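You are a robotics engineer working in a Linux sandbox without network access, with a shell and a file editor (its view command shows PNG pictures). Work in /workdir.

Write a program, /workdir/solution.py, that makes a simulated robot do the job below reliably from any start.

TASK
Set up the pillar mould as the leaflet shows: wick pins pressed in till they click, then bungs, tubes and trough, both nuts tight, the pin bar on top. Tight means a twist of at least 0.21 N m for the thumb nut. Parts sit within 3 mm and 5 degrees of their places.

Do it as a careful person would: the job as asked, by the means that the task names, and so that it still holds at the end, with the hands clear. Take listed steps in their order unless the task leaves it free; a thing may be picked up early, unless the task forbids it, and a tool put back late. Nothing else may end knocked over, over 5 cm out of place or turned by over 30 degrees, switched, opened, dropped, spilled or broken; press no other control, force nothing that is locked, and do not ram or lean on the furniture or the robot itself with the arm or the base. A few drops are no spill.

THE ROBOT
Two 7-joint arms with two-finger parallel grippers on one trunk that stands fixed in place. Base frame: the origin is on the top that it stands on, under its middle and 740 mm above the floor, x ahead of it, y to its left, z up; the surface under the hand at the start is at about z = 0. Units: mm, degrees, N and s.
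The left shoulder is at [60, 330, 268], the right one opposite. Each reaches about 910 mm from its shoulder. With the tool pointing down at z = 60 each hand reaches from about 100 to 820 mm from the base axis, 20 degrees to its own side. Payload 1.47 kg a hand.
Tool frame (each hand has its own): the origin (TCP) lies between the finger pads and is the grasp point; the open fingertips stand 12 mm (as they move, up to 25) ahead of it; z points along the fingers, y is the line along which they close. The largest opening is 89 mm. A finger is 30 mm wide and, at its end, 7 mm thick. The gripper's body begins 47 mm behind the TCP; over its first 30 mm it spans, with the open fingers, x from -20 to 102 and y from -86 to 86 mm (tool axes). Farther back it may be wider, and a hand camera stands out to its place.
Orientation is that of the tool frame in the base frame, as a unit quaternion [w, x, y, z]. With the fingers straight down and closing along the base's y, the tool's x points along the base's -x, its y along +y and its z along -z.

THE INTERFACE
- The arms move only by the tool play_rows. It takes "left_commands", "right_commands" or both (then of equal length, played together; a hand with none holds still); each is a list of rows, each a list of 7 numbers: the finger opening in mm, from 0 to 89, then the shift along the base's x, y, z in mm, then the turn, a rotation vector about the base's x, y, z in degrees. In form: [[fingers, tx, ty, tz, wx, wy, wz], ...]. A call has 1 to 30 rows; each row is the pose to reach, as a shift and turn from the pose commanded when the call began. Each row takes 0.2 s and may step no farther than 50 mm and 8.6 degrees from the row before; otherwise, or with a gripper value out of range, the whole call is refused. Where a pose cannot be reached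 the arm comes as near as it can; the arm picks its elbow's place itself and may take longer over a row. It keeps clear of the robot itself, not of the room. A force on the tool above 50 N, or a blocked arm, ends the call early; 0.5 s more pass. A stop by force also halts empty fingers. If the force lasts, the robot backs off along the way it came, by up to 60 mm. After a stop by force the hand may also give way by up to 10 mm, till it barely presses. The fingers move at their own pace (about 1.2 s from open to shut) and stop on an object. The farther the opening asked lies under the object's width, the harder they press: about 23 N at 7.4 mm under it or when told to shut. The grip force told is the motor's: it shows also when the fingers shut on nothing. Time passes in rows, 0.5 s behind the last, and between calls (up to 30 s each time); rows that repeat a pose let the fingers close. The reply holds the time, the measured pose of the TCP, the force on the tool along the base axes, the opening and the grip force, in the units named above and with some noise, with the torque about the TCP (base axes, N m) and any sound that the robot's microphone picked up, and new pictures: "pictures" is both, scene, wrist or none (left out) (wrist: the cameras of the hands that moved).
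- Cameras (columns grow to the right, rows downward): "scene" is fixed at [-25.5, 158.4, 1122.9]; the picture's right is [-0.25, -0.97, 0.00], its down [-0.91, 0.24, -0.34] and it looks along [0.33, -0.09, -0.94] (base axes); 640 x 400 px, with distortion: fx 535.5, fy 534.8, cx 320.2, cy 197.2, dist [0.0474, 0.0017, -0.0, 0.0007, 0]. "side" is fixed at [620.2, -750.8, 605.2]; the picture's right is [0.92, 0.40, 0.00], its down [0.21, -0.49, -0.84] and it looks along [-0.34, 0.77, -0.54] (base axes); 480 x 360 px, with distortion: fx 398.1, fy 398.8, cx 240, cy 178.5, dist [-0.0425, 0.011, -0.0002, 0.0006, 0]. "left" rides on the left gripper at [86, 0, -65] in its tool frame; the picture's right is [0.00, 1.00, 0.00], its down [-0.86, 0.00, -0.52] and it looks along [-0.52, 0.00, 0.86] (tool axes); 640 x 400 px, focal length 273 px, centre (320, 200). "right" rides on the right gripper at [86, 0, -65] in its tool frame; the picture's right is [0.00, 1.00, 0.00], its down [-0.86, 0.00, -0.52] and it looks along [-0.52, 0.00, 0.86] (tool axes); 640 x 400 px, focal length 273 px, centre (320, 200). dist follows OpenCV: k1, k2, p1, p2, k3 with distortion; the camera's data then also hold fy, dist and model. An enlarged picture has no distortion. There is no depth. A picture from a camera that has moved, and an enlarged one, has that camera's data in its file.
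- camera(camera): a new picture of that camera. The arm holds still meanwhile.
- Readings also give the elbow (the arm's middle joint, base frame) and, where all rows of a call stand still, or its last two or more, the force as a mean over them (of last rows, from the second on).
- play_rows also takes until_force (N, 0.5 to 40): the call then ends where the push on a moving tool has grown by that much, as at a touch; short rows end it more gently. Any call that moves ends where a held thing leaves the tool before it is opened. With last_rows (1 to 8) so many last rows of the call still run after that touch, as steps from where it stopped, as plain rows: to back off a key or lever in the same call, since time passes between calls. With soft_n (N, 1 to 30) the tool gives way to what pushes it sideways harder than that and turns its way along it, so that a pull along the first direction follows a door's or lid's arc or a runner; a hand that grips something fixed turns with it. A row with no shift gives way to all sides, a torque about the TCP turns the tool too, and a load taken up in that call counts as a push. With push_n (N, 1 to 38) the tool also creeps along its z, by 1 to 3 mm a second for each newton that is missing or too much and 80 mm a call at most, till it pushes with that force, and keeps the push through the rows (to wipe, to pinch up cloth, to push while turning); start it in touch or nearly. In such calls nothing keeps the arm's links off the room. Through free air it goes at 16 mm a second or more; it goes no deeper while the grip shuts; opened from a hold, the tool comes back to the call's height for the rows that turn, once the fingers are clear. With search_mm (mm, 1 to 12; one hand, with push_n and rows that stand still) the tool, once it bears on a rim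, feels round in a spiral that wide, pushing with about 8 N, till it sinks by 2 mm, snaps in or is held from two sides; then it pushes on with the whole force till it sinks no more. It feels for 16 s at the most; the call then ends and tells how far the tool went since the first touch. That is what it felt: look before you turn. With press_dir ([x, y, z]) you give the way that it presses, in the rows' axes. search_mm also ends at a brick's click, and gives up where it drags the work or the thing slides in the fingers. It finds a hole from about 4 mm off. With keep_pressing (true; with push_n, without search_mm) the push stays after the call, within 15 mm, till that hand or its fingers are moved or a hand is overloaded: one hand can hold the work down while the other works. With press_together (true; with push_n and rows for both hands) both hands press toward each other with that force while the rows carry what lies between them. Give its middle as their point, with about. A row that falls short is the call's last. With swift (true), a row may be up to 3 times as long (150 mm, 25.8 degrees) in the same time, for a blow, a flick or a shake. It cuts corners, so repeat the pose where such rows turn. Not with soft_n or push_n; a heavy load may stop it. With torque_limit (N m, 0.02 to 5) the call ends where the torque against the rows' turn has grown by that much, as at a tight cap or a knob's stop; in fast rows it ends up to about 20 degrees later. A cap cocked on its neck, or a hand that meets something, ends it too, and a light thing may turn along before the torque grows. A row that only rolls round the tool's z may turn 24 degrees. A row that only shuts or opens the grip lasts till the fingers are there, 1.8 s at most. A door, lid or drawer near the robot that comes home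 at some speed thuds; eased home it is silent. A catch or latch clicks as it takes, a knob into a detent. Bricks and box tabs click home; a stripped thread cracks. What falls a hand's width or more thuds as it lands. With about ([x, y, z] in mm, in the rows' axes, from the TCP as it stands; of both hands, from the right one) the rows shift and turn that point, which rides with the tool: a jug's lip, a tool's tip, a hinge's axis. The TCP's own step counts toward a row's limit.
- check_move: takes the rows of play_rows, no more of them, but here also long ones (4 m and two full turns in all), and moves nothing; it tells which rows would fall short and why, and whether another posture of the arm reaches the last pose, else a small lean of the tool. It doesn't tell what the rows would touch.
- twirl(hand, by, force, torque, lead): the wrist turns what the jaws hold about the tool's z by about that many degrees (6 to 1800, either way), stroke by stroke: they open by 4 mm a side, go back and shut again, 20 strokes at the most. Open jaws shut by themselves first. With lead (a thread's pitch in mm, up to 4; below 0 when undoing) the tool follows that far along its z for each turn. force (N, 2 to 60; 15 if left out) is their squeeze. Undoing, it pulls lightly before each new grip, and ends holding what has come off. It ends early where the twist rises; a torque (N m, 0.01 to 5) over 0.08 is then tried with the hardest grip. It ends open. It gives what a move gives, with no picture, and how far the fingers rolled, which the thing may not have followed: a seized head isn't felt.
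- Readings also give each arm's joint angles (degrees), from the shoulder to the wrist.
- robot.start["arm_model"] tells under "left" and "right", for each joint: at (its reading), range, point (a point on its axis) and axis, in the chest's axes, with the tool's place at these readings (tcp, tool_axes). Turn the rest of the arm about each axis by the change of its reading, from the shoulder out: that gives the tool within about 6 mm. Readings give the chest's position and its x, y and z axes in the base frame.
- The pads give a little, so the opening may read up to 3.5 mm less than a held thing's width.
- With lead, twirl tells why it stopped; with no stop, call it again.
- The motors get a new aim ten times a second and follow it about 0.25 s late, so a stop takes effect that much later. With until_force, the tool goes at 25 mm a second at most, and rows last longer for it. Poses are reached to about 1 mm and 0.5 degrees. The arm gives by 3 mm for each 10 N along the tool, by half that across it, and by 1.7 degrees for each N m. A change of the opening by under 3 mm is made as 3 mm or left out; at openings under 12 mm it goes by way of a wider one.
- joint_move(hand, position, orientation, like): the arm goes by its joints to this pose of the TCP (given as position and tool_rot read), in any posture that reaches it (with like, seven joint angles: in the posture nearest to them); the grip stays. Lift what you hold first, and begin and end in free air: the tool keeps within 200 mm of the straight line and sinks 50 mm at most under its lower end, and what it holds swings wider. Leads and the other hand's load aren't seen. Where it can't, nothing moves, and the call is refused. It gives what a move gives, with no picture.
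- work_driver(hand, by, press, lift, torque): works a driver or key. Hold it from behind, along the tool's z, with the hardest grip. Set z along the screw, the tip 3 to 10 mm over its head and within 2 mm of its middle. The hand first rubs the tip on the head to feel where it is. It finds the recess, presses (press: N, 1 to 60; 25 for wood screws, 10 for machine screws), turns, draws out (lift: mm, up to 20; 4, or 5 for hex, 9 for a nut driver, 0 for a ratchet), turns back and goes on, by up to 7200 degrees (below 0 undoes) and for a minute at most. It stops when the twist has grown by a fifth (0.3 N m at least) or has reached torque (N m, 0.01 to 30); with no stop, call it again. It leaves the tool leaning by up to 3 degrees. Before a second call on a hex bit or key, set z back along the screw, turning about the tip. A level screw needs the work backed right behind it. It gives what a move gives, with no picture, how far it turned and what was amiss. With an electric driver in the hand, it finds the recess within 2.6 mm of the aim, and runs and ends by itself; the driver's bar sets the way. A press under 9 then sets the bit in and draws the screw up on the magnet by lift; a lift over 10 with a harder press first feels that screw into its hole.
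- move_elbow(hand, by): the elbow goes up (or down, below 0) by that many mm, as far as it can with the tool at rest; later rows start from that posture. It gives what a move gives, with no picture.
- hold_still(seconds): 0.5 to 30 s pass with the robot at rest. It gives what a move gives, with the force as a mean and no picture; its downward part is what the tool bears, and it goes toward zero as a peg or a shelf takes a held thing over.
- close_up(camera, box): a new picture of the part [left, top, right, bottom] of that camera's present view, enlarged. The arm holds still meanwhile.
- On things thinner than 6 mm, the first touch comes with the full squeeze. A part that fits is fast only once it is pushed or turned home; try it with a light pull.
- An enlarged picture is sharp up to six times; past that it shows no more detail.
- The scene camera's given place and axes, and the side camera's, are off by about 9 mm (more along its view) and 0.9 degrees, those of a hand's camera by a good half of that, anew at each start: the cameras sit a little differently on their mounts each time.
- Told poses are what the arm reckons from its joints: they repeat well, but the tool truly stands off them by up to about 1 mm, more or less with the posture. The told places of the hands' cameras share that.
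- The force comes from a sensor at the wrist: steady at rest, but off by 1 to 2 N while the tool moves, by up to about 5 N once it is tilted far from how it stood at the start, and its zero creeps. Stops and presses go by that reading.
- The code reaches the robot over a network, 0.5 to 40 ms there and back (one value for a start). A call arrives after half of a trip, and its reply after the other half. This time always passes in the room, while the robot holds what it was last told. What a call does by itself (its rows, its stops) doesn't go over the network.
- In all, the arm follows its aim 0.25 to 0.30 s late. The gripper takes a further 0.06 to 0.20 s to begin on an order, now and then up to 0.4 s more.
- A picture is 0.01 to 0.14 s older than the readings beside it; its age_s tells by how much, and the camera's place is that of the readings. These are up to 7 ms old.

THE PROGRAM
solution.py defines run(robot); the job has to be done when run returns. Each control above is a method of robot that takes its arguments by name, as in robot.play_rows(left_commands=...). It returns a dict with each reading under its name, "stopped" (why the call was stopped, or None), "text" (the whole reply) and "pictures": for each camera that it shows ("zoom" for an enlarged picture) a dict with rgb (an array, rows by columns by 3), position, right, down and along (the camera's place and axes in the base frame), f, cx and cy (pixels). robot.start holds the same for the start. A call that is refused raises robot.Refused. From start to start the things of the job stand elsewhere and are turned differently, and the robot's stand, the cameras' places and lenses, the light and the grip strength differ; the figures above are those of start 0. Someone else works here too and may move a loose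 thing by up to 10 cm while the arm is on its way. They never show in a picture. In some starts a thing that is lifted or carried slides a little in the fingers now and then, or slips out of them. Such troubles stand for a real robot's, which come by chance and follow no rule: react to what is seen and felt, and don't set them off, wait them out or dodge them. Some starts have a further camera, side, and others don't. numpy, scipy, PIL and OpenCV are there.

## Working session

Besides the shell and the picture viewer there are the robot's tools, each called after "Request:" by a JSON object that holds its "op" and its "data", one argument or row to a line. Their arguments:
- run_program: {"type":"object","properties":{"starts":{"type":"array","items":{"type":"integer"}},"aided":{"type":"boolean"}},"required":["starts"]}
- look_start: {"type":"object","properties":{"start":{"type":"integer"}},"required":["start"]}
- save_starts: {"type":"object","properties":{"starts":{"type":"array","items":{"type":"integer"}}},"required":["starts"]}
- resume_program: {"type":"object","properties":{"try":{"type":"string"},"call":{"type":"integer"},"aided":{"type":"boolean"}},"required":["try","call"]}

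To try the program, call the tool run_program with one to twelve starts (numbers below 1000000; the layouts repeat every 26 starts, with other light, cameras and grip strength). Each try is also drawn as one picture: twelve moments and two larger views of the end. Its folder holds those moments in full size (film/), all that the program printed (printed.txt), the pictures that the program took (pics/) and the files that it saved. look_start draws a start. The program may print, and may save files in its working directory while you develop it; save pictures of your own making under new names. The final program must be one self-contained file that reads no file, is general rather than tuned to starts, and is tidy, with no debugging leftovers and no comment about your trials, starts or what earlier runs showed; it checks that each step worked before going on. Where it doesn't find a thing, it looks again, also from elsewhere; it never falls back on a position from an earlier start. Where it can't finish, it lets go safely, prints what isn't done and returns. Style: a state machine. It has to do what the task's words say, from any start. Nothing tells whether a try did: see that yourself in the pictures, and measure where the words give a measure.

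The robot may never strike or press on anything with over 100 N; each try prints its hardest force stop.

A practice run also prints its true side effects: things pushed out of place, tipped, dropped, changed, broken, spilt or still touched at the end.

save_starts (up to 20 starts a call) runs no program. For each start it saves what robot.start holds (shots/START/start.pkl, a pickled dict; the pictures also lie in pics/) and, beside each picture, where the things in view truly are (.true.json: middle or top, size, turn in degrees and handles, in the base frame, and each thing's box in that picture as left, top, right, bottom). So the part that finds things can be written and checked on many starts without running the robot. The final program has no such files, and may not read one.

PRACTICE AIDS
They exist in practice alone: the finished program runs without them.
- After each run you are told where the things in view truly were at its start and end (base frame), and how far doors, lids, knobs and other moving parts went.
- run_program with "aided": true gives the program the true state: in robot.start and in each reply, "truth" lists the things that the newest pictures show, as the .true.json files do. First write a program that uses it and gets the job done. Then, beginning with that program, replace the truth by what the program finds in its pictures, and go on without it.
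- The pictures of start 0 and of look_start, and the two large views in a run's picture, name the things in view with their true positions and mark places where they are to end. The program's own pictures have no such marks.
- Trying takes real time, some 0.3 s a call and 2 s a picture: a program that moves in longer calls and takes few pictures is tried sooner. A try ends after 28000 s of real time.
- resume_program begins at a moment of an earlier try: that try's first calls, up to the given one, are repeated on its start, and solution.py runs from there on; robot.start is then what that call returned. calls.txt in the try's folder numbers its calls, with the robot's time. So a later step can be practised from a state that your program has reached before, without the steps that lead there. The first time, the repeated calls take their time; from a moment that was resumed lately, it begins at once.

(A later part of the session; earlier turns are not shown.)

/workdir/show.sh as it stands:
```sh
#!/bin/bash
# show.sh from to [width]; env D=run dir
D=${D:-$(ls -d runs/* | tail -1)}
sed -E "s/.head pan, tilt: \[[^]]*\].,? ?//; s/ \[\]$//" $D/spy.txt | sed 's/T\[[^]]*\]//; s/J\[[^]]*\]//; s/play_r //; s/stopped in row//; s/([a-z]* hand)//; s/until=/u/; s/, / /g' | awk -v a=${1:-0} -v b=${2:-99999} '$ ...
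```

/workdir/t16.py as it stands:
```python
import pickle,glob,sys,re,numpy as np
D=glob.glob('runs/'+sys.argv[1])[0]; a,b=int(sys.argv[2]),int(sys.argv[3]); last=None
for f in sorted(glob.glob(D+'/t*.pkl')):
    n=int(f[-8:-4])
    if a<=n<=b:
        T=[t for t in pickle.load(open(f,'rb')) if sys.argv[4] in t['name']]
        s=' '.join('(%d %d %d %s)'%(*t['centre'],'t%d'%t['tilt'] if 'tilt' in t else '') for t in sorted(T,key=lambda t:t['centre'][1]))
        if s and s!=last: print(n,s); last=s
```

```bash
cd /workdir && python3 t16.py 031_start34 215 720 wick | cut -c1-100 | head -20; D=runs/031_start34 ./show.sh 302 307 140 | sed 's/.hardest[^]]*//'; python3 t16.py 031_start44 195 735 wick | cut -c1-100| head -20; grep -h "heard" runs/031_start44/spy.txt | grep -o -E "^[0-9]+|heard: [^']*" | paste -s -d' ' | cut -c1-600;  D=runs/031_start44 ./show.sh 640 652 120
```

```text
224 (294 -13 80 t0) (298 37 80 t0) (305 137 80 t0)
331 (294 -13 80 t0) (297 37 80 t0) (305 137 80 t0)
383 (294 -13 80 t0) (298 37 80 t0) (305 137 80 t0)
302 l u4.0 t485.7 [298.3 36.0 186.9] F[-0.1 0.4 0.2]  g21.6 
303 l t486.5 [298.3 36.0 186.9] F[-0.1 0.3 0.1]  g21.6 
304 l u2 t492.2 [298.4 36.8 108.6] F[-0.4 0.3 0.3]  g26.4  ['heard: pop']
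   # > feed -> let_go
305 l t493.6 [298.7 36.8 109.8] F[-0.5 0.4 0.2]  g41.6 
306 l t495.2 [298.6 36.4 190.2] F[-0.1 0.1 0.1]  g41.6 
   # marks 307 r2.25 0:2.1,3.9
217 (333 217 80 t0) (335 267 80 t0) (337 317 80 t0)
219 (329 117 80 t0) (331 167 80 t0)
225 (325 118 81 t4)
243 (335 267 80 t0) (337 317 80 t0)
245 (325 118 81 t4) (331 167 80 t0) (333 217 80 t0)
251 (325 118 81 t4) (331 167 80 t0)
267 (337 317 80 t0)
269 (331 167 80 t0) (333 217 80 t0) (335 267 80 t0)
275 (331 167 80 t0) (333 217 80 t0)
293 (333 217 80 t0) (335 267 80 t0) (337 317 80 t0)
299 (333 217 80 t0) (335 267 80 t0)
347 (335 267 80 t0) (337 317 80 t0)
357 (325 118 81 t4) (331 167 80 t0) (333 217 80 t0)
364 (325 118 81 t4) (331 167 80 t0)
370 (335 267 80 t0) (337 317 80 t0)
382 (333 217 80 t0) (335 267 80 t0) (337 317 80 t0)
394 (337 317 80 t0)
396 (333 217 80 t0) (335 267 80 t0) (337 317 80 t0)
419 (324 118 81 t4)
421 (331 167 80 t0) (333 217 80 t0) (335 267 80 t0)
101 heard: snap 127 heard: snap 151 heard: snap 175 heard: snap 199 heard: snap 222 heard: pop 223 heard: thud 296 heard: pop 297 heard: snap 649 heard: pop, pop 650 heard: snap, snap 652 heard: pop, pop 653 heard: snap 655 heard: pop, pop, pop 656 heard: snap, snap 658 heard: pop, pop 659 heard: snap
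   # marks 640 r3.4 -50:0.1,-0.0 0:0.2,-0.1 50:0.3,0.4
641 l t1340.7 [432.2 202.1 59.8] F[-0.4 -0.8 1.1]  g18.0 
642 l t1342.4 [432.5 202.6 275.2] F[-0.4 -0.4 0.6]  g18.0 
   # hold [ 0.2 -0.2 29.5] -0.00
   # > lift -> carry
643 l t1343.2 [410.9 212.5 274.2] F[-0.4 -1.1 1.1]  g18.0 
   # marks 644 r3.4 -50:-0.0,0.0 0:0.1,-0.1 50:0.1,0.3
   # slid (array([-0. -0. -0.]) -0.07145021386247663)
   # marks 645 r11.6 -50:0.7,0.8 0:0.6,0.9 50:0.6,1.0
   # > carry -> feed
646 l t1344.2 [332.5 216.4 274.2] F[-0.5 -0.8 1.0]  g18.0 
647 l u4.0 t1348.5 [332.6 216.5 183.5] F[-0.1 -0.9 1.0]  g18.0 
648 l t1349.2 [332.8 216.7 183.8] F[-0.3 -1.0 1.0]  g18.0 
649 l u2.5 t1351.8 [333.3 216.7 168.2] F[-0.3 -1.0 0.9]  g18.0  ['heard: pop pop' ' 10 : TOUCH']
650 l t1352.7 [333.5 216.3 184.4] F[-0.1 -1.1 1.2]  g18.0  ['heard: snap snap']
651 l t1353.5 [333.0 216.4 183.7] F[-0.1 -1.1 0.9]  g18.0 
652 l u2.5 t1356.1 [332.9 216.7 167.7] F[-0.4 -0.9 1.0]  g18.0  ['heard: pop pop' ' 10 : TOUCH']
```

```bash
cd /workdir && ls && wc -l src/* && cat build.sh ed.py mkexp.sh brief.sh show.sh && cat src/a_geometry.py src/b_view.py
```

```text
base.py
brief.sh
build.sh
dbg.py
dbg2.py
dev.py
dv.py
ed.py
exp.py
kin.py
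lib.py
m.png
mkexp.sh
mont.py
mounts.pkl
o1.txt
o2.txt
pics
q1.png
q13.png
runs
shots
show.sh
solution.py
src
start0
t1.py
t10.py
t11.py
t12.py
t13.py
t14.py
t15.py
t16.py
t2.py
t3.py
t4.py
t5.py
t6.py
t7.py
t8.py
t9.py
truth.py
vis0.py
vv.py
  163 src/a_geometry.py
  152 src/b_view.py
  106 src/c_find.py
  142 src/d_arm.py
  221 src/e_room.py
  396 src/f_job.py
 1180 total
#!/bin/bash
# build.sh [snapshot.pkl]  -> solution.py with the debugging harness;  build.sh final -> clean
cd /workdir; cat src/[a-z]_*.py > solution.py
[ "$1" = final ] && exit
cat dbg2.py >> solution.py
python3 -c "import sys; print('RESUME =', repr(open(sys.argv[1],'rb').read()) if len(sys.argv)>1 else None)" $1 >> solution.py
def sub(f,a,b,n=1):
    s=open(f).read(); assert a in s,(f,a); open(f,'w').write(s.replace(a,b) if n==0 else s.replace(a,b,n))
def cut(f,a,b,new):
    s=open(f).read(); i=s.index(a); j=s.index(b,i) if b else len(s); open(f,'w').write(s[:i]+new+s[j:])
A,B,C,D,E,J=['/workdir/src/'+x for x in ('a_geometry.py','b_view.py','c_find.py','d_arm.py','e_room.py','f_job.py')]
#!/bin/bash
# mkexp.sh snapshot.pkl < body : an experiment on top of the program; body defines exp(job)
./build.sh $1; cat >> solution.py; cat >> solution.py <<'F'
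def run(robot):
    job=Job(Spy(robot)); restore(job,_p.loads(RESUME)); exp(job)
F
#!/bin/bash
# brief.sh run : one line per plan
for D in "$@"; do echo "== $D"; python3 - $D <<'F'
import sys,re,glob
D=glob.glob('runs/'+sys.argv[1])[0]; out=[]; cur=''; n=0
for l in open(D+'/spy.txt'):
    m=re.match(r'(\d+) (\w+)',l)
    if m:
        n=m.group(1); z=re.search(r't[\d.]+ \[[^,]*, [^,]*, ([^\]]*)\]',l)
        if 'TOUCH' in l: cur+=f' T{z.group(1)}'
        if 'push_=' in l: cur+=' p' if not cur.endswith('p') else 'p'
        if 'twirl' in l: cur+=f' w{float(z.group(1)):.0f}'+('!' if 'rose to' in l else '')
        h=re.search(r'heard: ([^\']*)',l)
        if h: cur+=' '+h.group(1).upper()+'@'+n
        for k,t in (('REFUSED','REFUSED'),('out of reach','SHORT'),('fall short','chk-short'),('passed its limit','OVERLOAD'),('was blocked','BLOCKED'),('left the','LEFT')):
            if k in l: cur+=f' {t}@{n}'
    elif '# PLAN' in l:
        out.append(cur); p=l.split(); cur=f"{n}: {p[2]} {float(p[3]):.0f} {p[4][0]} ({float(p[5][1:]):.0f} {float(p[6]):.0f})"+(f" lean{float(p[10]):.0f}" if float(p[10]) else '')+(' RELAY' if p[17]!='None' else '')
    elif '# marks' in l and 'NONE' in l: cur+=f' nomark@{l.split()[2]}'
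    elif '# search' in l and 'NONE' in l: cur+=f' no-{l.split()[2]}@{l.split()[3]}'
    elif '# slid' in l and 'None' not in l:
        v=[float(x) for x in re.findall(r'-?\d+\.\d*(?:e-?\d+)?',l)]
        if max(map(abs,v[:2]))>0.6 or abs(v[-1])>0.3: cur+=' slid(%.1f,%.1f,%.1f)@%s'%(v[0],v[1],v[-1],n)
    elif '# >' in l and re.search(r'(approach|grasp|check\w*|carry|lift) -> (choose|look_again|recover|\w*lost\w*)',l): cur+=' ['+l.split('> ',1)[1].strip().replace(' ','')+']'
    elif '# NOTE' in l: cur+=' {'+l.split('NOTE')[1].strip()+'}'
    elif '# END' in l: cur+=' '+l.strip()[2:]
out.append(cur); print('\n'.join(o for o in out if o))
F
done
#!/bin/bash
# show.sh from to [width]; env D=run dir
D=${D:-$(ls -d runs/* | tail -1)}
sed -E "s/.head pan, tilt: \[[^]]*\].,? ?//; s/ \[\]$//" $D/spy.txt | sed 's/T\[[^]]*\]//; s/J\[[^]]*\]//; s/play_r //; s/stopped in row//; s/([a-z]* hand)//; s/until=/u/; s/, / /g' | awk -v a=${1:-0} -v b=${2:-99999} '$1!="#"{n=$1} n>=a && n<=b' | grep -v -E '^[0-9]+ (close_|camera|check_) [lr]$' | cut -c1-${3:-150}
"""Sets up the pillar mould: pins, bungs, tubes, trough, nuts and pin bar, in that order.

Both hand cameras are calibrated on the mould's sockets, the table is surveyed, and a state
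machine then fetches each part, fits it and checks it. Lengths are in mm, angles in degrees.
"""
import re
from copy import copy
from dataclasses import dataclass, replace

import cv2
import numpy as np
from scipy.ndimage import maximum_filter
from scipy.optimize import least_squares
from scipy.spatial.transform import Rotation

UP = np.array([0.0, 0.0, 1.0])
TOOL_DOWN = np.diag([-1.0, 1.0, -1.0])
CAMERA_AT = np.array([86.0, 0.0, -65.0])
CAMERA_AXES = np.array([[0.0, 1.0, 0.0], [-0.8561, 0.0, -0.5168], [-0.5168, 0.0, 0.8561]])
PICTURE, FOCAL = np.array([640, 400]), 273.0
COLUMNS = np.array([[60.0, 330.0, 0.0], [60.0, -330.0, 0.0]])
CARRY_HEIGHT = 275.0


# ---------------------------------------------------------------- geometry

def turn(vector):
    return Rotation.from_rotvec(vector, degrees=True).as_matrix()


def turn_of(matrix):
    return Rotation.from_matrix(matrix).as_rotvec(degrees=True)


def heading(degrees):
    angle = np.radians(degrees)
    return np.stack([np.cos(angle), np.sin(angle), np.zeros_like(angle)], -1)


def bearing(vector):
    return float(np.degrees(np.arctan2(vector[1], vector[0])))


def wrap(degrees, period=360.0):
    return (degrees + period / 2) % period - period / 2


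def at(point, z):
    return np.array([point[0], point[1], z], float)


def apart(a, b):
    return float(np.hypot(a[0] - b[0], a[1] - b[1]))


def attitude(yaw, lean=0.0):
    """Fingers down, the camera looking toward yaw; a lean tips the fingers that way too."""
    return turn([0, 0, yaw]) @ turn([0, -lean, 0]) @ TOOL_DOWN


def yaw_of(tool):
    return bearing(tool[:, 1]) - 90


def finger_reach(gap):
    """How far the fingertips stand ahead of the TCP."""
    return float(np.interp(gap, [0, 12, 26, 40, 60, 75, 89], [24.4, 25.3, 25.1, 24.0, 20.9, 17.0, 12.0]))


@dataclass(eq=False)
class Pose:
    """Where something stands: the middle of its foot, and the direction of its length."""
    centre: np.ndarray
    yaw: float = 0.0

    def point(self, along=0.0, z=0.0, across=0.0):
        return self.centre + along * heading(self.yaw) + across * heading(self.yaw + 90) + z * UP


# ---------------------------------------------------------------- the parts

def bright(colours):
    return colours[..., 0].copy()


def dark(colours):
    return -colours[..., 0]


def warm(colours):
    return (colours[..., 0] - colours[..., 2]) / (colours.sum(-1) + 30)


def ruddy(colours):
    return (colours[..., 0] - colours[..., 1]) / (colours.sum(-1) + 30)


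@dataclass(frozen=True)
class Marks:
    """A row of level circles by which a thing is measured; shade falls outward across their rims."""
    places: tuple
    z: float
    radius: float
    shade: object


@dataclass(frozen=True, eq=False)
class Kind:
    """A thing's size and marks, how it is gripped and where it goes on the mould."""
    name: str
    length: float
    width: float
    height: float
    marks: Marks = None
    tip: float = 0.0        # the fingertips' height over its foot
    opening: float = 0.0    # of the fingers, before the grip
    gap: float = 0.0        # what the fingers read when they hold it
    slots: tuple = ()       # its places along the base
    above: float = 0.0      # the height of its foot just before it meets the mould
    seat: float = 0.0       # the height of its foot when it is home

    @property
    def long(self):
        return self.length > self.width


SOCKETS, STUDS, MIDDLE = (-100.0, -50.0, 0.0, 50.0, 100.0), (-160.0, 160.0), (0.0,)
BASE = Kind("base", 360, 90, 12, Marks(SOCKETS, 22, 5.3, bright))
POST = Kind("post", 15, 15, 126)
LEAFLET = Kind("leaflet", 425, 24, 0)
BLOCK = Kind("block", 200, 39, 28, Marks((-80.0, -40.0, 0.0, 40.0, 80.0), 28, 2.7, dark))
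PIN = Kind("pin", 4, 4, 135, None, 77.3, 24, 4, SOCKETS, 28, 12.5)
BUNG = Kind("bung", 34, 34, 20, Marks(MIDDLE, 20, 2.25, dark), 8.8, 42, 21, SOCKETS, 152, 12)
TUBE = Kind("tube", 32, 32, 90, Marks(MIDDLE, 90, 14, dark), 67.3, 48, 31, SOCKETS, 156, 16)
TROUGH = Kind("trough", 350, 52, 16, Marks(SOCKETS, 3.8, 11.6, warm), 3.6, 61, 52, MIDDLE, 155, 106)
NUT = Kind("nut", 30, 30, 24, Marks(MIDDLE, 24, 3.7, dark), 12.2, 46, 30, STUDS, 132, 111)
BAR = Kind("bar", 260, 18, 16, Marks(SOCKETS, 16, 3.4, dark), 4.5, 27, 18, MIDDLE, 154, 122)
ORDER = (PIN, BUNG, TUBE, TROUGH, NUT, BAR)
PIN_FOOT = 6.0


@dataclass(eq=False)
class Thing(Pose):
    kind: Kind = None

    def outline_distance(self, points):
        """How far these points lie outside its footprint."""
        offset = np.asarray(points, float)[..., :2] - self.centre[:2]
        if not self.kind.long:
            return np.linalg.norm(offset, axis=-1) - self.kind.width / 2
        beyond = np.abs(offset @ heading(self.yaw + np.array([0, 90]))[:, :2].T) - [self.kind.length / 2, self.kind.width / 2]
        return np.linalg.norm(np.maximum(beyond, 0), axis=-1) + np.minimum(beyond.max(-1), 0)

    def surface(self):
        """Points on its top and down its sides."""
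        length, width, height = self.kind.length, self.kind.width, self.kind.height
        if self.kind.long:
            grid = np.meshgrid(*(np.linspace(-size / 2, size / 2, int(size / 9) + 2) for size in (length, width)))
            return self.point(grid[0].reshape(-1, 1), height, grid[1].reshape(-1, 1))
        ring = width / 2 * heading(np.linspace(0, 360, int(width / 2.5) + 4, endpoint=False))
        return np.vstack([self.point(z=z) + ring for z in np.arange(height, 5, -20)] + [self.point(z=height)])


# ---------------------------------------------------------------- pictures

class View:
    """A hand camera's picture, placed in the base frame by way of the camera's mount."""

    def __init__(self, picture, tcp, gap, mount):
        self.rgb, self.gap = picture["rgb"].astype(np.float32), gap
        self.f, self.centre = picture["f"], np.array([picture["cx"], picture["cy"]])
        told = np.array([picture["right"], picture["down"], picture["along"]]).T @ CAMERA_AXES
        self.tool, self.tcp = Rotation.from_matrix(told).as_matrix(), np.array(tcp, float)
        self.wood = wood_tint(self.rgb)
        self.set_mount(mount)

    def set_mount(self, mount):
        self.place = self.tcp + self.tool @ (CAMERA_AT + mount[:3])
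        self.axes = turn(mount[3:]) @ CAMERA_AXES @ self.tool.T

    def project(self, points):
        seen = (np.asarray(points, float) - self.place) @ self.axes.T
        return self.centre + self.f * seen[..., :2] / np.maximum(seen[..., 2:], 1e-3)

    def shows(self, points, margin=0.0):
        pixels = self.project(points)
        return ((pixels > margin) & (pixels < np.array(self.rgb.shape[1::-1]) - margin)).all(-1)

    def behind_fingers(self, points):
        """Whether the hand's own fingers hide these points."""
        eye = (self.place - self.tcp) @ self.tool
        sight = (points - self.place) @ self.tool
        hidden = np.zeros(sight.shape[:-1], bool)
        for face in (-16.0, 0.0, 16.0):
            share = (face - eye[0]) / np.minimum(sight[..., 0], -1e-6)
            side = np.abs(eye[1] + share * sight[..., 1]) - self.gap / 2
            back = finger_reach(self.gap) + 2 - eye[2] - share * sight[..., 2]
            hidden |= (share < 1) & (back > 0) & (side > -2) & (side < 10 + 0.6 * back)
        return hidden

    def grain(self, point):
        """The size of a pixel at this point."""
        return float((point - self.place) @ self.axes[2] / self.f)

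    def at_height(self, point, z):
        """Where the line of sight to this point passes the height z."""
        return self.place + (point - self.place) * (z - self.place[2]) / (point[2] - self.place[2])

    def sample(self, points):
        pixels = (self.project(points) - 0.5).astype(np.float32)
        return cv2.remap(self.rgb, pixels[..., 0], pixels[..., 1], cv2.INTER_LINEAR, borderMode=cv2.BORDER_REPLICATE)

    def plan(self, centre, half, step, yaw=0.0):
        """The picture laid flat on the level square round centre: its colours and their places."""
        along, across = (np.arange(-h, h + step / 2, step) for h in np.broadcast_to(half, 2))
        places = centre + along[:, None, None] * heading(yaw) + across[None, :, None] * heading(yaw + 90)
        return self.sample(places), places


def ring_map(plan, radius):
    """From -1 to 1: how steadily the plan darkens outward on a circle of this radius (in cells)."""
    smooth = cv2.GaussianBlur(plan, (0, 0), 0.8)
    down, right = cv2.Sobel(smooth, cv2.CV_32F, 0, 1), cv2.Sobel(smooth, cv2.CV_32F, 1, 0)
    size = np.hypot(down, right)
    size += np.percentile(size, 80) + 1e-6
    rows, columns = np.mgrid[-int(radius + 3):int(radius + 4), -int(radius + 3):int(radius + 4)]
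    rows, columns = rows - rows.mean(), columns - columns.mean()
    distance = np.hypot(rows, columns) + 1e-9
    weight = np.exp(-0.5 * ((distance - radius) / 0.8) ** 2)
    weight /= weight.sum() * distance
    return -(cv2.filter2D(down / size, -1, weight * rows) + cv2.filter2D(right / size, -1, weight * columns))


def best_place(score, places):
    cell = np.unravel_index(score.argmax(), score.shape)
    return places[cell].copy(), float(score[cell])


def fit_circle(view, shade, centre, radius, reach):
    """Fits a level circle to the edge where shade(colours) falls outward.

    Gives its centre, its radius and the share of its rim that was found.
    """
    centre, spokes = np.array(centre, float), heading(np.arange(0, 360, 4.0))
    pixel = max(view.grain(centre), 0.1)
    slope, index = np.c_[spokes[:, :2], np.ones(len(spokes))], np.arange(len(spokes))
    for width in (max(reach, 2.5 * pixel), max(reach / 2, 2.5 * pixel), 2.5 * pixel):
        steps = np.arange(-width - 2 * pixel, width + 2 * pixel, pixel / 2)
        profile = shade(view.sample(centre + spokes[:, None] * (radius + steps)[None, :, None]))
        fall = cv2.GaussianBlur(-np.gradient(profile, axis=1), (9, 1), 1.5)
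        peak = fall[:, 3:-3].argmax(1) + 3
        before, top, after = (fall[index, peak + k] for k in (-1, 0, 1))
        edge = steps[peak] + np.clip((before - after) / np.minimum(2 * (before - 2 * top + after), -1e-9), -1, 1) * pixel / 2
        weight = np.ones(len(edge))
        for _ in range(10):
            change = np.linalg.lstsq(slope * weight[:, None], edge * weight, rcond=None)[0]
            miss = edge - slope @ change
            weight = (1 + (miss / max(0.3 * pixel, np.median(np.abs(miss)))) ** 2) ** -0.75
        centre[:2] += change[:2]
        radius += change[2]
    return centre, radius, float(np.mean((np.abs(miss) < max(0.8 * pixel, 0.02 * radius, 0.25)) & (top > 0)))


def find_marks(view, pose, marks, slack):
    """The marks that this picture shows within slack of their places, as pairs of place and centre."""
    step = marks.radius / 10
    shown = [along for along in marks.places
             if view.shows(pose.point(along, marks.z), 20) and not view.behind_fingers(pose.point(along, marks.z))]
    maps = []
    for along in shown:
        colours, places = view.plan(pose.point(along, marks.z), slack + 1.5 * marks.radius, step)
        inside = np.linalg.norm(places - pose.point(along, marks.z), axis=-1) < slack
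        maps.append((ring_map(marks.shade(colours), 10) * inside, places))
    if not maps:
        return []
    play = 2 * int(2.5 / step) + 1
    together = sum(maximum_filter(score, play) for score, _ in maps)
    near = maximum_filter(together >= together.max() - 1e-6, play)
    found = []
    for along, (score, places) in zip(shown, maps):
        centre, strength = best_place(score * near, places)
        if strength > 0.33 and view.shows(centre, 5 + marks.radius / view.grain(centre)):
            centre, radius, share = fit_circle(view, marks.shade, centre, marks.radius, 0.15 * marks.radius)
            if share > 0.55 and abs(radius - marks.radius) < 0.4 + 0.08 * marks.radius:
                found.append((along, centre))
    return found


def measure(view, pose, marks, slack):
    """The pose that the marks in this picture give, or None where it shows none."""
    found = find_marks(view, pose, marks, slack)
    if not found:
        return None
    alongs, centres = (np.array(part) for part in zip(*found))
    yaw = pose.yaw
    if np.ptp(alongs) >= 80:
        yaw += wrap(bearing((alongs - alongs.mean()) @ centres) - yaw)
    return Pose(at(np.median(centres - alongs[:, None] * heading(yaw), axis=0), pose.centre[2]), yaw)


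def adjust(sightings, base, mount):
    """The camera's mount and the base's pose that fit the pixels of the sockets best, and the misfit."""
    def misses(x):
        pose, out = Pose(at(x[6:8], 0), x[8]), []
        for view, pixels in sightings:
            view.set_mount(x[:6])
            for along, pixel in pixels:
                point = pose.point(along, BASE.marks.z)
                out.append((view.project(point) - pixel) * view.grain(point))
        return np.r_[np.ravel(out), x[:3] / 100, x[3:6] / 5]

    fit = least_squares(misses, np.r_[mount, base.centre[:2], base.yaw], loss="soft_l1", f_scale=0.3)
    return fit.x[:6], Pose(at(fit.x[6:8], 0), fit.x[8]), float(np.percentile(np.abs(misses(fit.x)[:-6]), 80))
```

```bash
cd /workdir && cat src/c_find.py
```

```text
# ---------------------------------------------------------------- finding things

def tints(colours):
    """Red against green, green against blue, and brightness, as logarithms."""
    logs = np.log(colours + 8)
    return np.stack([logs[..., 0] - logs[..., 1], logs[..., 1] - logs[..., 2], logs[..., 1]], -1)


def wood_tint(rgb):
    """The tint of the table top, which is what most of the warm pixels show."""
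    tint = tints(cv2.blur(rgb, (5, 5))[::4, ::4]).reshape(-1, 3)
    wooden = tint[(tint[:, 0] > 0.15) & (tint[:, 1] > 0.15) & (tint[:, 2] > 3.7)]
    return np.median(wooden if len(wooden) > 100 else tint, axis=0)


def qualities(colours, wood):
    """How red, tan, grey and so on these colours are: 0 for the table, about 1 for a part."""
    tint = tints(colours)
    reddish, golden, light = tint[..., 0], tint[..., 1], tint[..., 2] - wood[2]
    hue = golden - reddish * wood[1] / wood[0]
    grey = np.clip((0.7 - (reddish + golden) / (wood[0] + wood[1])) / 0.45, 0, 1)
    green = np.clip((0.25 * golden + wood[0] - 0.33 - reddish) / 0.15, 0, 1)
    glare = np.clip((light - 0.5) / 0.3, 0, 1)
    tan = np.minimum(hue / 0.13, (wood[0] + 0.02 - reddish) / 0.1)
    return {"red": -hue / 0.6, "tan": tan * (1 - grey), "grey": grey, "green": green * (1 - glare),
            "brass": np.maximum((hue - 0.15) / 0.3 * (1 - grey), glare), "dark": (-light - 0.3) / 0.6}


def overhead(views, centre, half, step):
    """Qualities of the level patch round centre, as most of the views see them, and their places."""
    layers = {}
    for view in views:
        colours, places = view.plan(centre, half, step)
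        unseen = ~view.shows(places) | view.behind_fingers(places)
        for name, layer in qualities(cv2.GaussianBlur(colours, (0, 0), 0.6), view.wood).items():
            layers.setdefault(name, []).append(np.where(unseen, np.inf, np.clip(layer, 0, 1)))
    seen = np.isfinite(layers["red"]).sum(0)
    middle = np.stack([np.maximum(seen - 1, 0) // 2, seen // 2]).clip(0, len(views) - 1)
    maps = {name: np.where(seen > 0, np.take_along_axis(np.sort(stack, 0), middle, 0).mean(0), 0).astype(np.float32)
            for name, stack in layers.items()}
    return dict(maps, seen=seen > 0), places


def band(layer, step, inner, outer):
    """The mean of a layer between two radii round each cell."""
    reach = int(outer / step) + 1
    distance = np.hypot(*np.mgrid[-reach:reach + 1, -reach:reach + 1]) * step
    kernel = np.clip((outer - distance) / step + 0.5, 0, 1) * np.clip((distance - inner) / step + 0.5, 0, 1)
    return cv2.filter2D(layer, -1, kernel / kernel.sum())


def round_score(kind, maps, step):
    """How well each cell does as the middle of this round thing."""
    if kind is BUNG:
        return band(maps["red"], step, 3, 13) - band(maps["red"], step, 22, 28)
    if kind is NUT:
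        return band(maps["brass"], step, 5, 13) - band(maps["brass"], step, 20, 26)
    rim = band(maps["grey"], step, 14, 16) - band(maps["grey"], step, 18, 21)
    hollow = band(maps["dark"], step, -1, 12) - band(maps["dark"], step, 14.5, 16)
    return 1.5 * np.minimum(rim, hollow)


def long_score(kind, maps, step, yaw):
    """How well each cell does as the middle of this long thing, lying at this yaw."""
    layer = maps[{BASE: "green", TROUGH: "grey", LEAFLET: "grey"}.get(kind, "tan")]
    side = int(np.hypot(*layer.shape))
    spin = np.array([heading(yaw + 90), heading(yaw)])[:, 1::-1]
    warp = np.c_[spin, side / 2 - spin @ (np.array(layer.shape[::-1]) - 1) / 2]
    upright = cv2.warpAffine(np.dstack([layer, maps["seen"]]).astype(np.float32), warp, (side, side))

    def mean(length, width, along=0.0, across=0.0):
        box = cv2.blur(upright, (2 * round(width / step / 2 - 0.5) + 1, 2 * round(length / step / 2 - 0.5) + 1))
        return np.roll(box[..., 0] / np.maximum(box[..., 1], 0.45), (-round(along / step), -round(across / step)), (0, 1))

    near, far = (mean(kind.length, 10, across=way * (kind.width / 2 + 10)) for way in (1, -1))
    ends = sum(mean(20, kind.width, along=way * (kind.length / 2 + 12)) for way in (1, -1))
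    flanks = near + 1 - far if kind is LEAFLET else np.maximum(near, far)
    score = mean(kind.length, kind.width - 2) - 0.15 * ends - flanks
    return cv2.warpAffine(score, warp, layer.shape[::-1], flags=cv2.INTER_LINEAR | cv2.WARP_INVERSE_MAP)


def search(kind, views, centre, half, least=0.5):
    """Poses where this kind of thing shows in the patch round centre, the likeliest first."""
    step = 3.0 if kind.long else 1.5
    level = {TROUGH: 6.0, BUNG: 15.0}.get(kind, kind.height)
    maps, places = overhead(views, at(centre, level), np.add(half, kind.length / 2 + 15), step)
    yaws = np.arange(0, 180, 2.5) if kind.long else [0.0]
    scores = np.array([long_score(kind, maps, step, yaw) if kind.long else round_score(kind, maps, step) for yaw in yaws])
    score, which = scores.max(0), scores.argmax(0)
    score[(np.abs(places - at(centre, 0))[..., :2] > half).any(-1)] = 0
    score *= score == maximum_filter(score, 7)
    found = []
    for cell in np.argsort(-score, axis=None)[:np.count_nonzero(score > least)]:
        place = places.reshape(-1, 3)[cell]
        if all(apart(place, other.centre) > max(0.6 * kind.length, 28) for other in found):
            found.append(Pose(at(place, 0), float(yaws[which.flat[cell]])))
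    return found


def table_edge(views):
    """How far to the left the table top is seen to reach: a wall may stand right behind it."""
    maps, places = overhead(views, np.array([330.0, 680.0, 0.0]), (200, 300), 4.0)
    wooden = ((maps["grey"] < 0.5) & maps["seen"]).sum(0) / np.maximum(maps["seen"].sum(0), 30)
    return float(places[0, np.cumsum(wooden - 0.5).argmax(), 1])
```

```bash
cd /workdir && cat src/d_arm.py src/e_room.py
```

```text
# ---------------------------------------------------------------- the arms

class Chain:
    """One arm's kinematics, from the model that the robot gives at the start."""

    def __init__(self, start, name):
        model, chest = start["arm_model"][name], np.array(start["chest position"], float)
        to_base = np.array(start["chest axes"], float).T
        self.zero, self.limits = np.array(model["at"], float), np.array(model["range"], float)
        self.points = np.array(model["point"], float) @ to_base.T + chest
        self.axes = np.array(model["axis"], float) @ to_base.T
        self.axes /= np.linalg.norm(self.axes, axis=1, keepdims=True)
        self.tcp = to_base @ model["tcp"] + chest
        self.tool = Rotation.from_matrix(to_base @ np.array(model["tool_axes"], float).T).as_matrix()

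    def forward(self, joints):
        """The joints' points and axes, the TCP and the tool's axes at these angles."""
        turns = turn(self.axes * (joints - self.zero)[:, None])
        spin, shift, points, axes = np.eye(3), np.zeros(3), [], []
        for point, axis, own in zip(self.points, self.axes, turns):
            points.append(spin @ point + shift)
            axes.append(spin @ axis)
            spin = spin @ own
            shift = points[-1] - spin @ point
        return np.array(points), np.array(axes), spin @ self.tcp + shift, spin @ self.tool

    def inverse(self, place, tool, seed, locked=2):
        """Angles near the seed that reach the pose without rolling the upper arm, or None."""
        joints = np.array(seed, float)
        freedom = np.where(np.arange(7) == locked, 0.02, 1.0)
        for _ in range(40):
            points, axes, tcp, now = self.forward(joints)
            miss = np.r_[(place - tcp) / 300, np.radians(turn_of(tool @ now.T))]
            if np.linalg.norm(miss) < 1e-3:
                joints[6] = wrap(joints[6])
                inside = (joints > self.limits[:, 0] + 2) & (joints < self.limits[:, 1] - 2)
                return joints if inside.all() else None
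            slope = np.vstack([np.cross(axes, tcp - points).T / 300, axes.T]) * freedom
            step = np.degrees(freedom * (slope.T @ np.linalg.solve(slope @ slope.T + 1e-3 * np.eye(6), miss)))
            joints += step * min(1.0, 25 / np.abs(step).max())
        return None


class Hand:
    """One arm with its gripper and camera. It keeps the pose last commanded as its aim."""

    def __init__(self, robot, name):
        self.robot, self.name, self.side = robot, name, 1 if name == "left" else -1
        self.chain = Chain(robot.start, name)
        self.shoulder = at(self.chain.points[0], 0)
        self.mount, self.wood, self.opening, self.heard = np.zeros(6), None, 89.0, []
        self.read(robot.start)
        self.aim, self.aim_tool = self.place, self.tool

    def read(self, reply):
        w, x, y, z = reply[self.name + "_tool_rot"]
        self.place, self.tool = np.array(reply[self.name + "_position"], float), Rotation.from_quat([x, y, z, w]).as_matrix()
        self.joints, self.gap = np.array(reply[self.name + "_joint angles"], float), reply[self.name + "_finger_gap"]
        self.stopped, self.text = reply["stopped"], reply["text"]
        self.heard += re.findall(r"\w+", " ".join(re.findall(r"heard: (.*)", self.text)))

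    def follow(self, reply, place, tool):
        """Takes in the reply to a move toward this pose, and tells whether the hand got there."""
        self.read(reply)
        miss, twist = self.place - place, turn_of(self.tool @ tool.T)
        arrived = not self.stopped and np.linalg.norm(miss) < 4 and np.linalg.norm(twist) < 2
        trust = 0.3 if arrived else 1.0
        self.aim, self.aim_tool = place + trust * miss, turn(trust * twist) @ tool
        return arrived

    def is_at(self, place, tool):
        return np.linalg.norm(place - self.aim) < 1.5 and np.linalg.norm(turn_of(tool @ self.aim_tool.T)) < 0.7

    def azimuth(self, place):
        return bearing(place - self.shoulder)

    def posture(self, place, tool):
        """The joint angles for this pose with the arm in an upright plane, or None."""
        return self.chain.inverse(place, tool, [-self.side * self.azimuth(place), -10, 0, 140, 0, 50, 0])

    def row(self, place, tool):
        return [float(value) for value in (self.opening, *(place - self.aim), *turn_of(tool @ self.aim_tool.T))]

    def reaches(self, places, tool):
        reply = self.robot.check_move(**{self.name + "_commands": [self.row(place, tool) for place in places]})
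        return "fall short" not in reply["text"]

    def move(self, place, tool=None, step=40.0, **options):
        """Goes straight to the pose, step mm a row; False where it was stopped or fell short."""
        tool = self.aim_tool if tool is None else tool
        while True:
            whole = np.array(self.row(place, tool))
            count = int(max(1, np.ceil(np.linalg.norm(whole[1:4]) / step), np.ceil(np.linalg.norm(whole[4:]) / 7.5)))
            rows = [np.r_[whole[0], whole[1:] * k / count] for k in range(1, min(count, 30) + 1)]
            reply = self.robot.play_rows(**{self.name + "_commands": [row.tolist() for row in rows]}, **options)
            arrived = self.follow(reply, self.aim + rows[-1][1:4], turn(rows[-1][4:]) @ self.aim_tool)
            if not arrived or count <= 30:
                return arrived

    def feel(self, place, tool=None, force=4.0, step=5.0):
        """Goes slowly to the pose; False where it touched something on the way."""
        return self.move(place, tool, step, until_force=force)

    def push(self, place, tool, force):
        """Presses down for a moment, steering back to this pose, off which the load bends the arm."""
        shift, twist = at(place - self.place, 0), turn_of(tool @ self.tool.T)
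        rows = [[self.opening, *map(float, share * np.r_[shift, twist])] for share in (0.4, 0.8, 1, 1)]
        self.read(self.robot.play_rows(**{self.name + "_commands": rows}, push_n=force, press_dir=[0, 0, -1]))
        self.aim, self.aim_tool = at(self.aim + shift, self.place[2]), turn(twist) @ self.aim_tool

    def swing(self, place, tool):
        """Goes by the joints to the pose."""
        x, y, z, w = Rotation.from_matrix(tool).as_quat().tolist()
        reply = self.robot.joint_move(hand=self.name, position=place.tolist(), orientation=[w, x, y, z],
                                      like=self.posture(place, tool).tolist())
        return self.follow(reply, place, tool)

    def grip(self, opening):
        self.opening = float(opening)
        self.read(self.robot.play_rows(**{self.name + "_commands": [self.row(self.aim, self.aim_tool)] * 2}))

    def twirl(self, **options):
        self.read(self.robot.twirl(hand=self.name, **options))
        self.aim, self.aim_tool, self.opening = self.place, self.tool, float(self.gap)

    def look(self, target=None, span=None):
        """A picture: the whole view, or enlarged so that it shows span mm round the target."""
        seen = None if target is None else (turn(self.mount[3:]) @ CAMERA_AXES
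                                            @ (self.tool.T @ (target - self.place) - CAMERA_AT - self.mount[:3]))
        size = 40 if seen is None else int(np.clip(np.ceil(FOCAL * span / max(seen[2], 1) / 5), 7, 40))
        if size == 40:
            picture = self.robot.camera(camera=self.name)["pictures"][self.name]
        else:
            half = size * np.array([8, 5])
            middle = np.clip(PICTURE / 2 + FOCAL * seen[:2] / seen[2], half, PICTURE - half).astype(int)
            picture = self.robot.close_up(camera=self.name, box=[*map(int, middle - half), *map(int, middle + half)])["pictures"]["zoom"]
        view = View(picture, self.place, self.gap, self.mount)
        if self.wood is not None:
            view.wood[:2] = self.wood
        return view


# ---------------------------------------------------------------- the room and the plans

def hand_clearance(points, place, tool, opening):
    """How far these points stay from the gripper at this pose, and from its way there."""
    inner, reach = opening / 2, finger_reach(opening)
    corner, behind = (np.interp(opening, [0, 28, 62, 89], values) for values in ([56, 65, 78, 87], [40, 44, 56, 68]))
    low_x, high_x, half_y, front = np.array([
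        [-16, 16, inner + 8, reach], [-16, 16, inner + 13, reach - 9], [-16, 16, inner + 18, reach - 38],  # fingers
        [-8, 8, (inner + 18 + corner) / 2, (reach - behind) / 2 - 12], [-8, 8, corner, 8 - behind],        # their links
        [-22, 22, 50, -47], [-38, 38, 52, -90], [-56, 0, 17, -80], [-48, 48, 48, -150],                    # the body
        [75, 108, 22, -63], [0, 108, 15, -98]]).T                                                          # the camera
    x, y, z = ((points - place) @ tool).T[..., None]
    beyond = np.stack([np.maximum(low_x - x, x - high_x), np.abs(y) - half_y, z - front])
    return float((np.linalg.norm(np.maximum(beyond, 0), axis=0) + np.minimum(beyond.max(0), 0)).min(initial=99))


def grasp_path(thing, tool):
    """The TCP's places on its way to grip a thing: at carrying height, just over it, and at the grip."""
    kind = thing.kind
    grip = thing.point(z=kind.tip) - tool @ [-19 * tool[2, 0], 0, finger_reach(kind.gap)]
    over = grip + max(30, kind.height - kind.tip + 14) * UP
    return over + tool[:, 2] * max(CARRY_HEIGHT - over[2], 0) / tool[2, 2], over, grip


def load_clearance(points, thing, tool):
    """How far these points stay from a thing that is drawn away along a leaning tool."""
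    high, over, grip = grasp_path(thing, tool)
    points = points[:, None] - (np.linspace(over, high, 16) - grip)
    beside, under = np.maximum(thing.outline_distance(points), 0), np.minimum(points[..., 2] - thing.centre[2], 0)
    return float(np.hypot(beside, under).min(initial=99))


class Room:
    """What is known of the table: the mould, the loose things, the leaflet and the wall."""

    def __init__(self, hands):
        self.hands, self.base, self.block, self.leaflet = hands, None, None, None
        self.edge, self.loose, self.fitted = COLUMNS[0, 1] + 170, [], set()

    def seated(self, kind, slot, foot=None):
        return Thing(self.base.point(slot, kind.seat if foot is None else foot), self.base.yaw, kind)

    def ahead(self, kind):
        """The room as it will be when this kind's turn comes."""
        room, earlier = copy(self), ORDER[:ORDER.index(kind)]
        room.fitted = {(other, slot) for other in earlier for slot in other.slots}
        room.loose = [thing for thing in self.loose if thing.kind not in earlier]
        return room

    def standing(self):
        """Everything on the table but the leaflet."""
        mould = [self.seated(POST, slot) for slot in STUDS] + [self.seated(*part) for part in self.fitted]
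        return [thing for thing in (self.base, self.block, *mould, *self.loose) if thing]

    def obstacles(self, thing, known_as=None):
        """Points on all that stands near this thing, but for itself and what it sits on."""
        points = [other.surface() for other in self.standing()
                  if other is not known_as and apart(other.centre, thing.centre) > (-1 if other.kind.long else 3)]
        ring = heading(np.arange(0, 360, 12.0))
        for z in np.arange(10, 350, 20.0):
            points += [at(column, z) + (54 if 20 < z < 190 else 66) * ring for column in COLUMNS]
            points.append(z * UP + (52 if z < 120 else 30) * ring)
        if self.leaflet:
            along, z = (grid.reshape(-1, 1) for grid in np.meshgrid(np.linspace(-220, 220, 45), np.linspace(0, 235, 24)))
            points.append(self.leaflet.point(along, z, LEAFLET.width / 2 - 0.65 * z))
        points = np.vstack(points)
        return points[thing.outline_distance(points) < 230]

    def arm_is_clear(self, hand, joints):
        """Whether the arm at these angles keeps off the wall, the mast and the other arm's resting place."""
        points, axes, tcp, tool = hand.chain.forward(joints)
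        housings = points[[3, 5], 1] + 85 * np.abs(axes[[3, 5], 1]) + 50
        extremes = tcp[1] + np.array([[92, 0, -80], [0, 50, -55], [0, -50, -55]]) @ tool[1] + 35
        line = np.vstack([np.linspace(points[3], points[5], 5), points[6], tcp - 70 * tool[:, 2]])
        other = COLUMNS[(1 + hand.side) // 2]
        return (max(*housings, *extremes) < self.edge + 12 and np.hypot(line[:, 0], line[:, 1]).min() > 105
                and np.hypot(*(line - other)[:, :2].T).min() > 245)

    def admits(self, hand, place, tool):
        joints = hand.posture(place, tool)
        return joints is not None and abs(joints[6]) < 162 and joints[3] > 38 and self.arm_is_clear(hand, joints)

    def staging(self, hand, place, tool):
        """The nearest place from which the arm can swing freely, or None."""
        outward = hand.azimuth(place)
        shifts = [(length * (1 + abs(np.sin(np.radians(way)))), length * heading(outward + way))
                  for length in range(30, 300, 30) for way in range(0, 360, 30)]
        for _, shift in [(0, 0)] + sorted(shifts, key=lambda one: one[0]):
            spot = place + shift
            if (spot[0] > 150 and min(apart(spot, column) for column in COLUMNS) > 265
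                    and apart(spot, hand.shoulder) < 620 and self.admits(hand, spot, tool)):
                return spot
        return None

    def outlook(self, hand, outward, radius=380.0, lean=-15.0):
        """A pose high over the table, turned outward by this much or as far as the wall allows."""
        for angle in np.arange(outward, outward - 100, -5.0) * hand.side:
            place, tool = at(hand.shoulder + radius * heading(angle), 380), attitude(angle + 180, lean)
            if self.admits(hand, place, tool):
                break
        return place, tool


@dataclass
class Plan:
    """Which hand takes which thing, how its tool stands at both ends, and how much room that leaves."""
    hand: Hand
    thing: Thing
    lean: float
    yaw: float
    end_yaw: float
    room: float
    spot: Thing = None      # where the thing is set down on the way; None where it goes to the mould


class Planner:
    """Chooses grips that keep the hand clear of everything, and a stop on the way where one is needed."""
    LEAST, FAIR, AMPLE = 2.0, 6.0, 14.0
    LEANS = (0.0, -15.0, 15.0, -30.0, 30.0, 40.0)

    LOWEST = {PIN: -2.0, BUNG: 72.0}    # how low the foot of a held part is taken, where that is not its seat

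    def __init__(self, room, refused):
        self.room, self.refused = room, refused

    def stance(self, hand, thing, lean, yaws, points):
        """The roomiest of these yaws at which the hand reaches the thing, as (room, yaw), or None."""
        if not 70 < apart(thing.centre, hand.shoulder) < 740:
            return None
        ranked = []
        for yaw in yaws:
            if not any(hand is who and lean == how and apart(thing.centre, where) < 15 and abs(wrap(yaw - way)) < 25
                       for who, how, where, way in self.refused):
                tool = attitude(yaw, lean)
                room = min(self.AMPLE, hand_clearance(points, grasp_path(thing, tool)[2], tool, thing.kind.opening),
                           load_clearance(points, thing, tool) if lean and thing in self.room.loose else 99)
                ranked.append((room - 0.02 * abs(wrap(yaw - hand.azimuth(thing.centre) - 180)), room, yaw))
        for _, room, yaw in sorted(ranked, reverse=True):
            tool = attitude(yaw, lean)
            high, _, grip = grasp_path(thing, tool)
            if (room >= self.LEAST and self.room.admits(hand, grip, tool) and self.room.admits(hand, high, tool)
                    and self.room.staging(hand, high, tool) is not None):
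                return room, yaw
        return None

    def leans(self, kind):
        return self.LEANS[:3] if kind.long else self.LEANS

    def pick_yaws(self, thing):
        if thing.kind is PIN:
            return [thing.yaw + way for way in range(0, 360, 15) if abs(wrap(way, 180)) > 20]
        return [thing.yaw, thing.yaw + 180] if thing.kind.long else list(range(0, 360, 15))

    def direct(self, thing, slot, known_as=None):
        """The best plan that takes the thing straight to its place on the mould, or None."""
        kind, plans = thing.kind, []
        target = self.room.seated(kind, slot, self.LOWEST.get(kind))
        here = self.room.obstacles(thing, known_as or thing)
        there = self.room.obstacles(target) if not kind.long else np.zeros((0, 3))
        ways = (0, 180) if kind.long else (30, -30, 150, -150) if kind is not NUT else (60, -60, 120, -120)
        for lean in self.leans(kind) if kind is PIN or kind.long else (0.0,):
            for hand in self.room.hands:
                pick = self.stance(hand, thing, lean, self.pick_yaws(thing), here)
                fit = pick and self.stance(hand, target, lean, [target.yaw + way for way in ways], there)
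                if fit:
                    plans.append(Plan(hand, thing, lean, pick[1], fit[1], pick[0]))
            if any(plan.room >= self.FAIR for plan in plans):
                break
        return max(plans, default=None, key=lambda plan: plan.room - 0.02 * max(
            apart(place, plan.hand.shoulder) for place in (thing.centre, target.centre)))

    def is_free(self, spot, known_as):
        points = self.room.obstacles(spot, known_as)
        return spot.outline_distance(points).min(initial=99) > 20 and spot.surface()[:, 1].max() < self.room.edge - 80

    def relay(self, thing, slot, least):
        """A plan that sets the thing down where it can be taken to the mould when its turn comes, or None."""
        here, base = self.room.obstacles(thing, thing), self.room.base
        later = Planner(self.room.ahead(thing.kind), self.refused) if thing.kind.long else self
        spots = [Thing(base.point(along, 0, across), base.yaw, thing.kind)
                 for along in range(-450, 451, 25) for across in range(-240, 241, 15)]
        spots = [spot for spot in sorted(spots, key=lambda spot: apart(spot.centre, thing.centre))
                 if 130 < spot.centre[0] < 540 and min(apart(spot.centre, column) for column in COLUMNS) > 250]
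        for lean in self.leans(thing.kind):
            for hand in sorted(self.room.hands, key=lambda hand: apart(thing.centre, hand.shoulder)):
                pick = self.stance(hand, thing, lean, self.pick_yaws(thing), here)
                for spot in (spot for spot in spots if self.is_free(spot, thing)) if pick and pick[0] >= least else ():
                    drop = self.stance(hand, spot, lean, self.pick_yaws(spot), self.room.obstacles(spot, thing))
                    onward = drop and drop[0] >= self.FAIR and later.direct(spot, slot, thing)
                    if onward and onward.room >= self.FAIR + 4:
                        return Plan(hand, thing, lean, pick[1], drop[1], pick[0], spot)
        return None

    def make_room(self, kind):
        """A plan that moves a long thing which the growing mould would put out of reach, or None."""
        for thing in self.room.loose:
            if thing.kind.long and ORDER.index(thing.kind) > ORDER.index(kind):
                plan = Planner(self.room.ahead(thing.kind), self.refused).direct(thing, 0.0)
                if not plan or plan.room < self.FAIR:
                    plan = self.relay(thing, 0.0, self.FAIR if kind in (PIN, BUNG) else self.LEAST)
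                    if plan:
                        return plan
        return None

    def plan(self, kind, slot):
        """The best way to bring a thing of this kind to this place on the mould, or None."""
        target = self.room.seated(kind, slot)
        things = sorted((thing for thing in self.room.loose if thing.kind is kind),
                        key=lambda thing: apart(thing.centre, target.centre))
        best = None
        for thing in things:
            plan = self.direct(thing, slot)
            if plan and (not best or plan.room - abs(plan.lean) > best.room - abs(best.lean)):
                best = plan
            if best and best.room >= self.AMPLE and not best.lean:
                break
        if kind is PIN or best and best.room >= self.FAIR:
            return best
        leasts = (self.FAIR,) if best else (self.FAIR, self.LEAST)
        return next(filter(None, (self.relay(thing, slot, least) for least in leasts for thing in things)), best)
```

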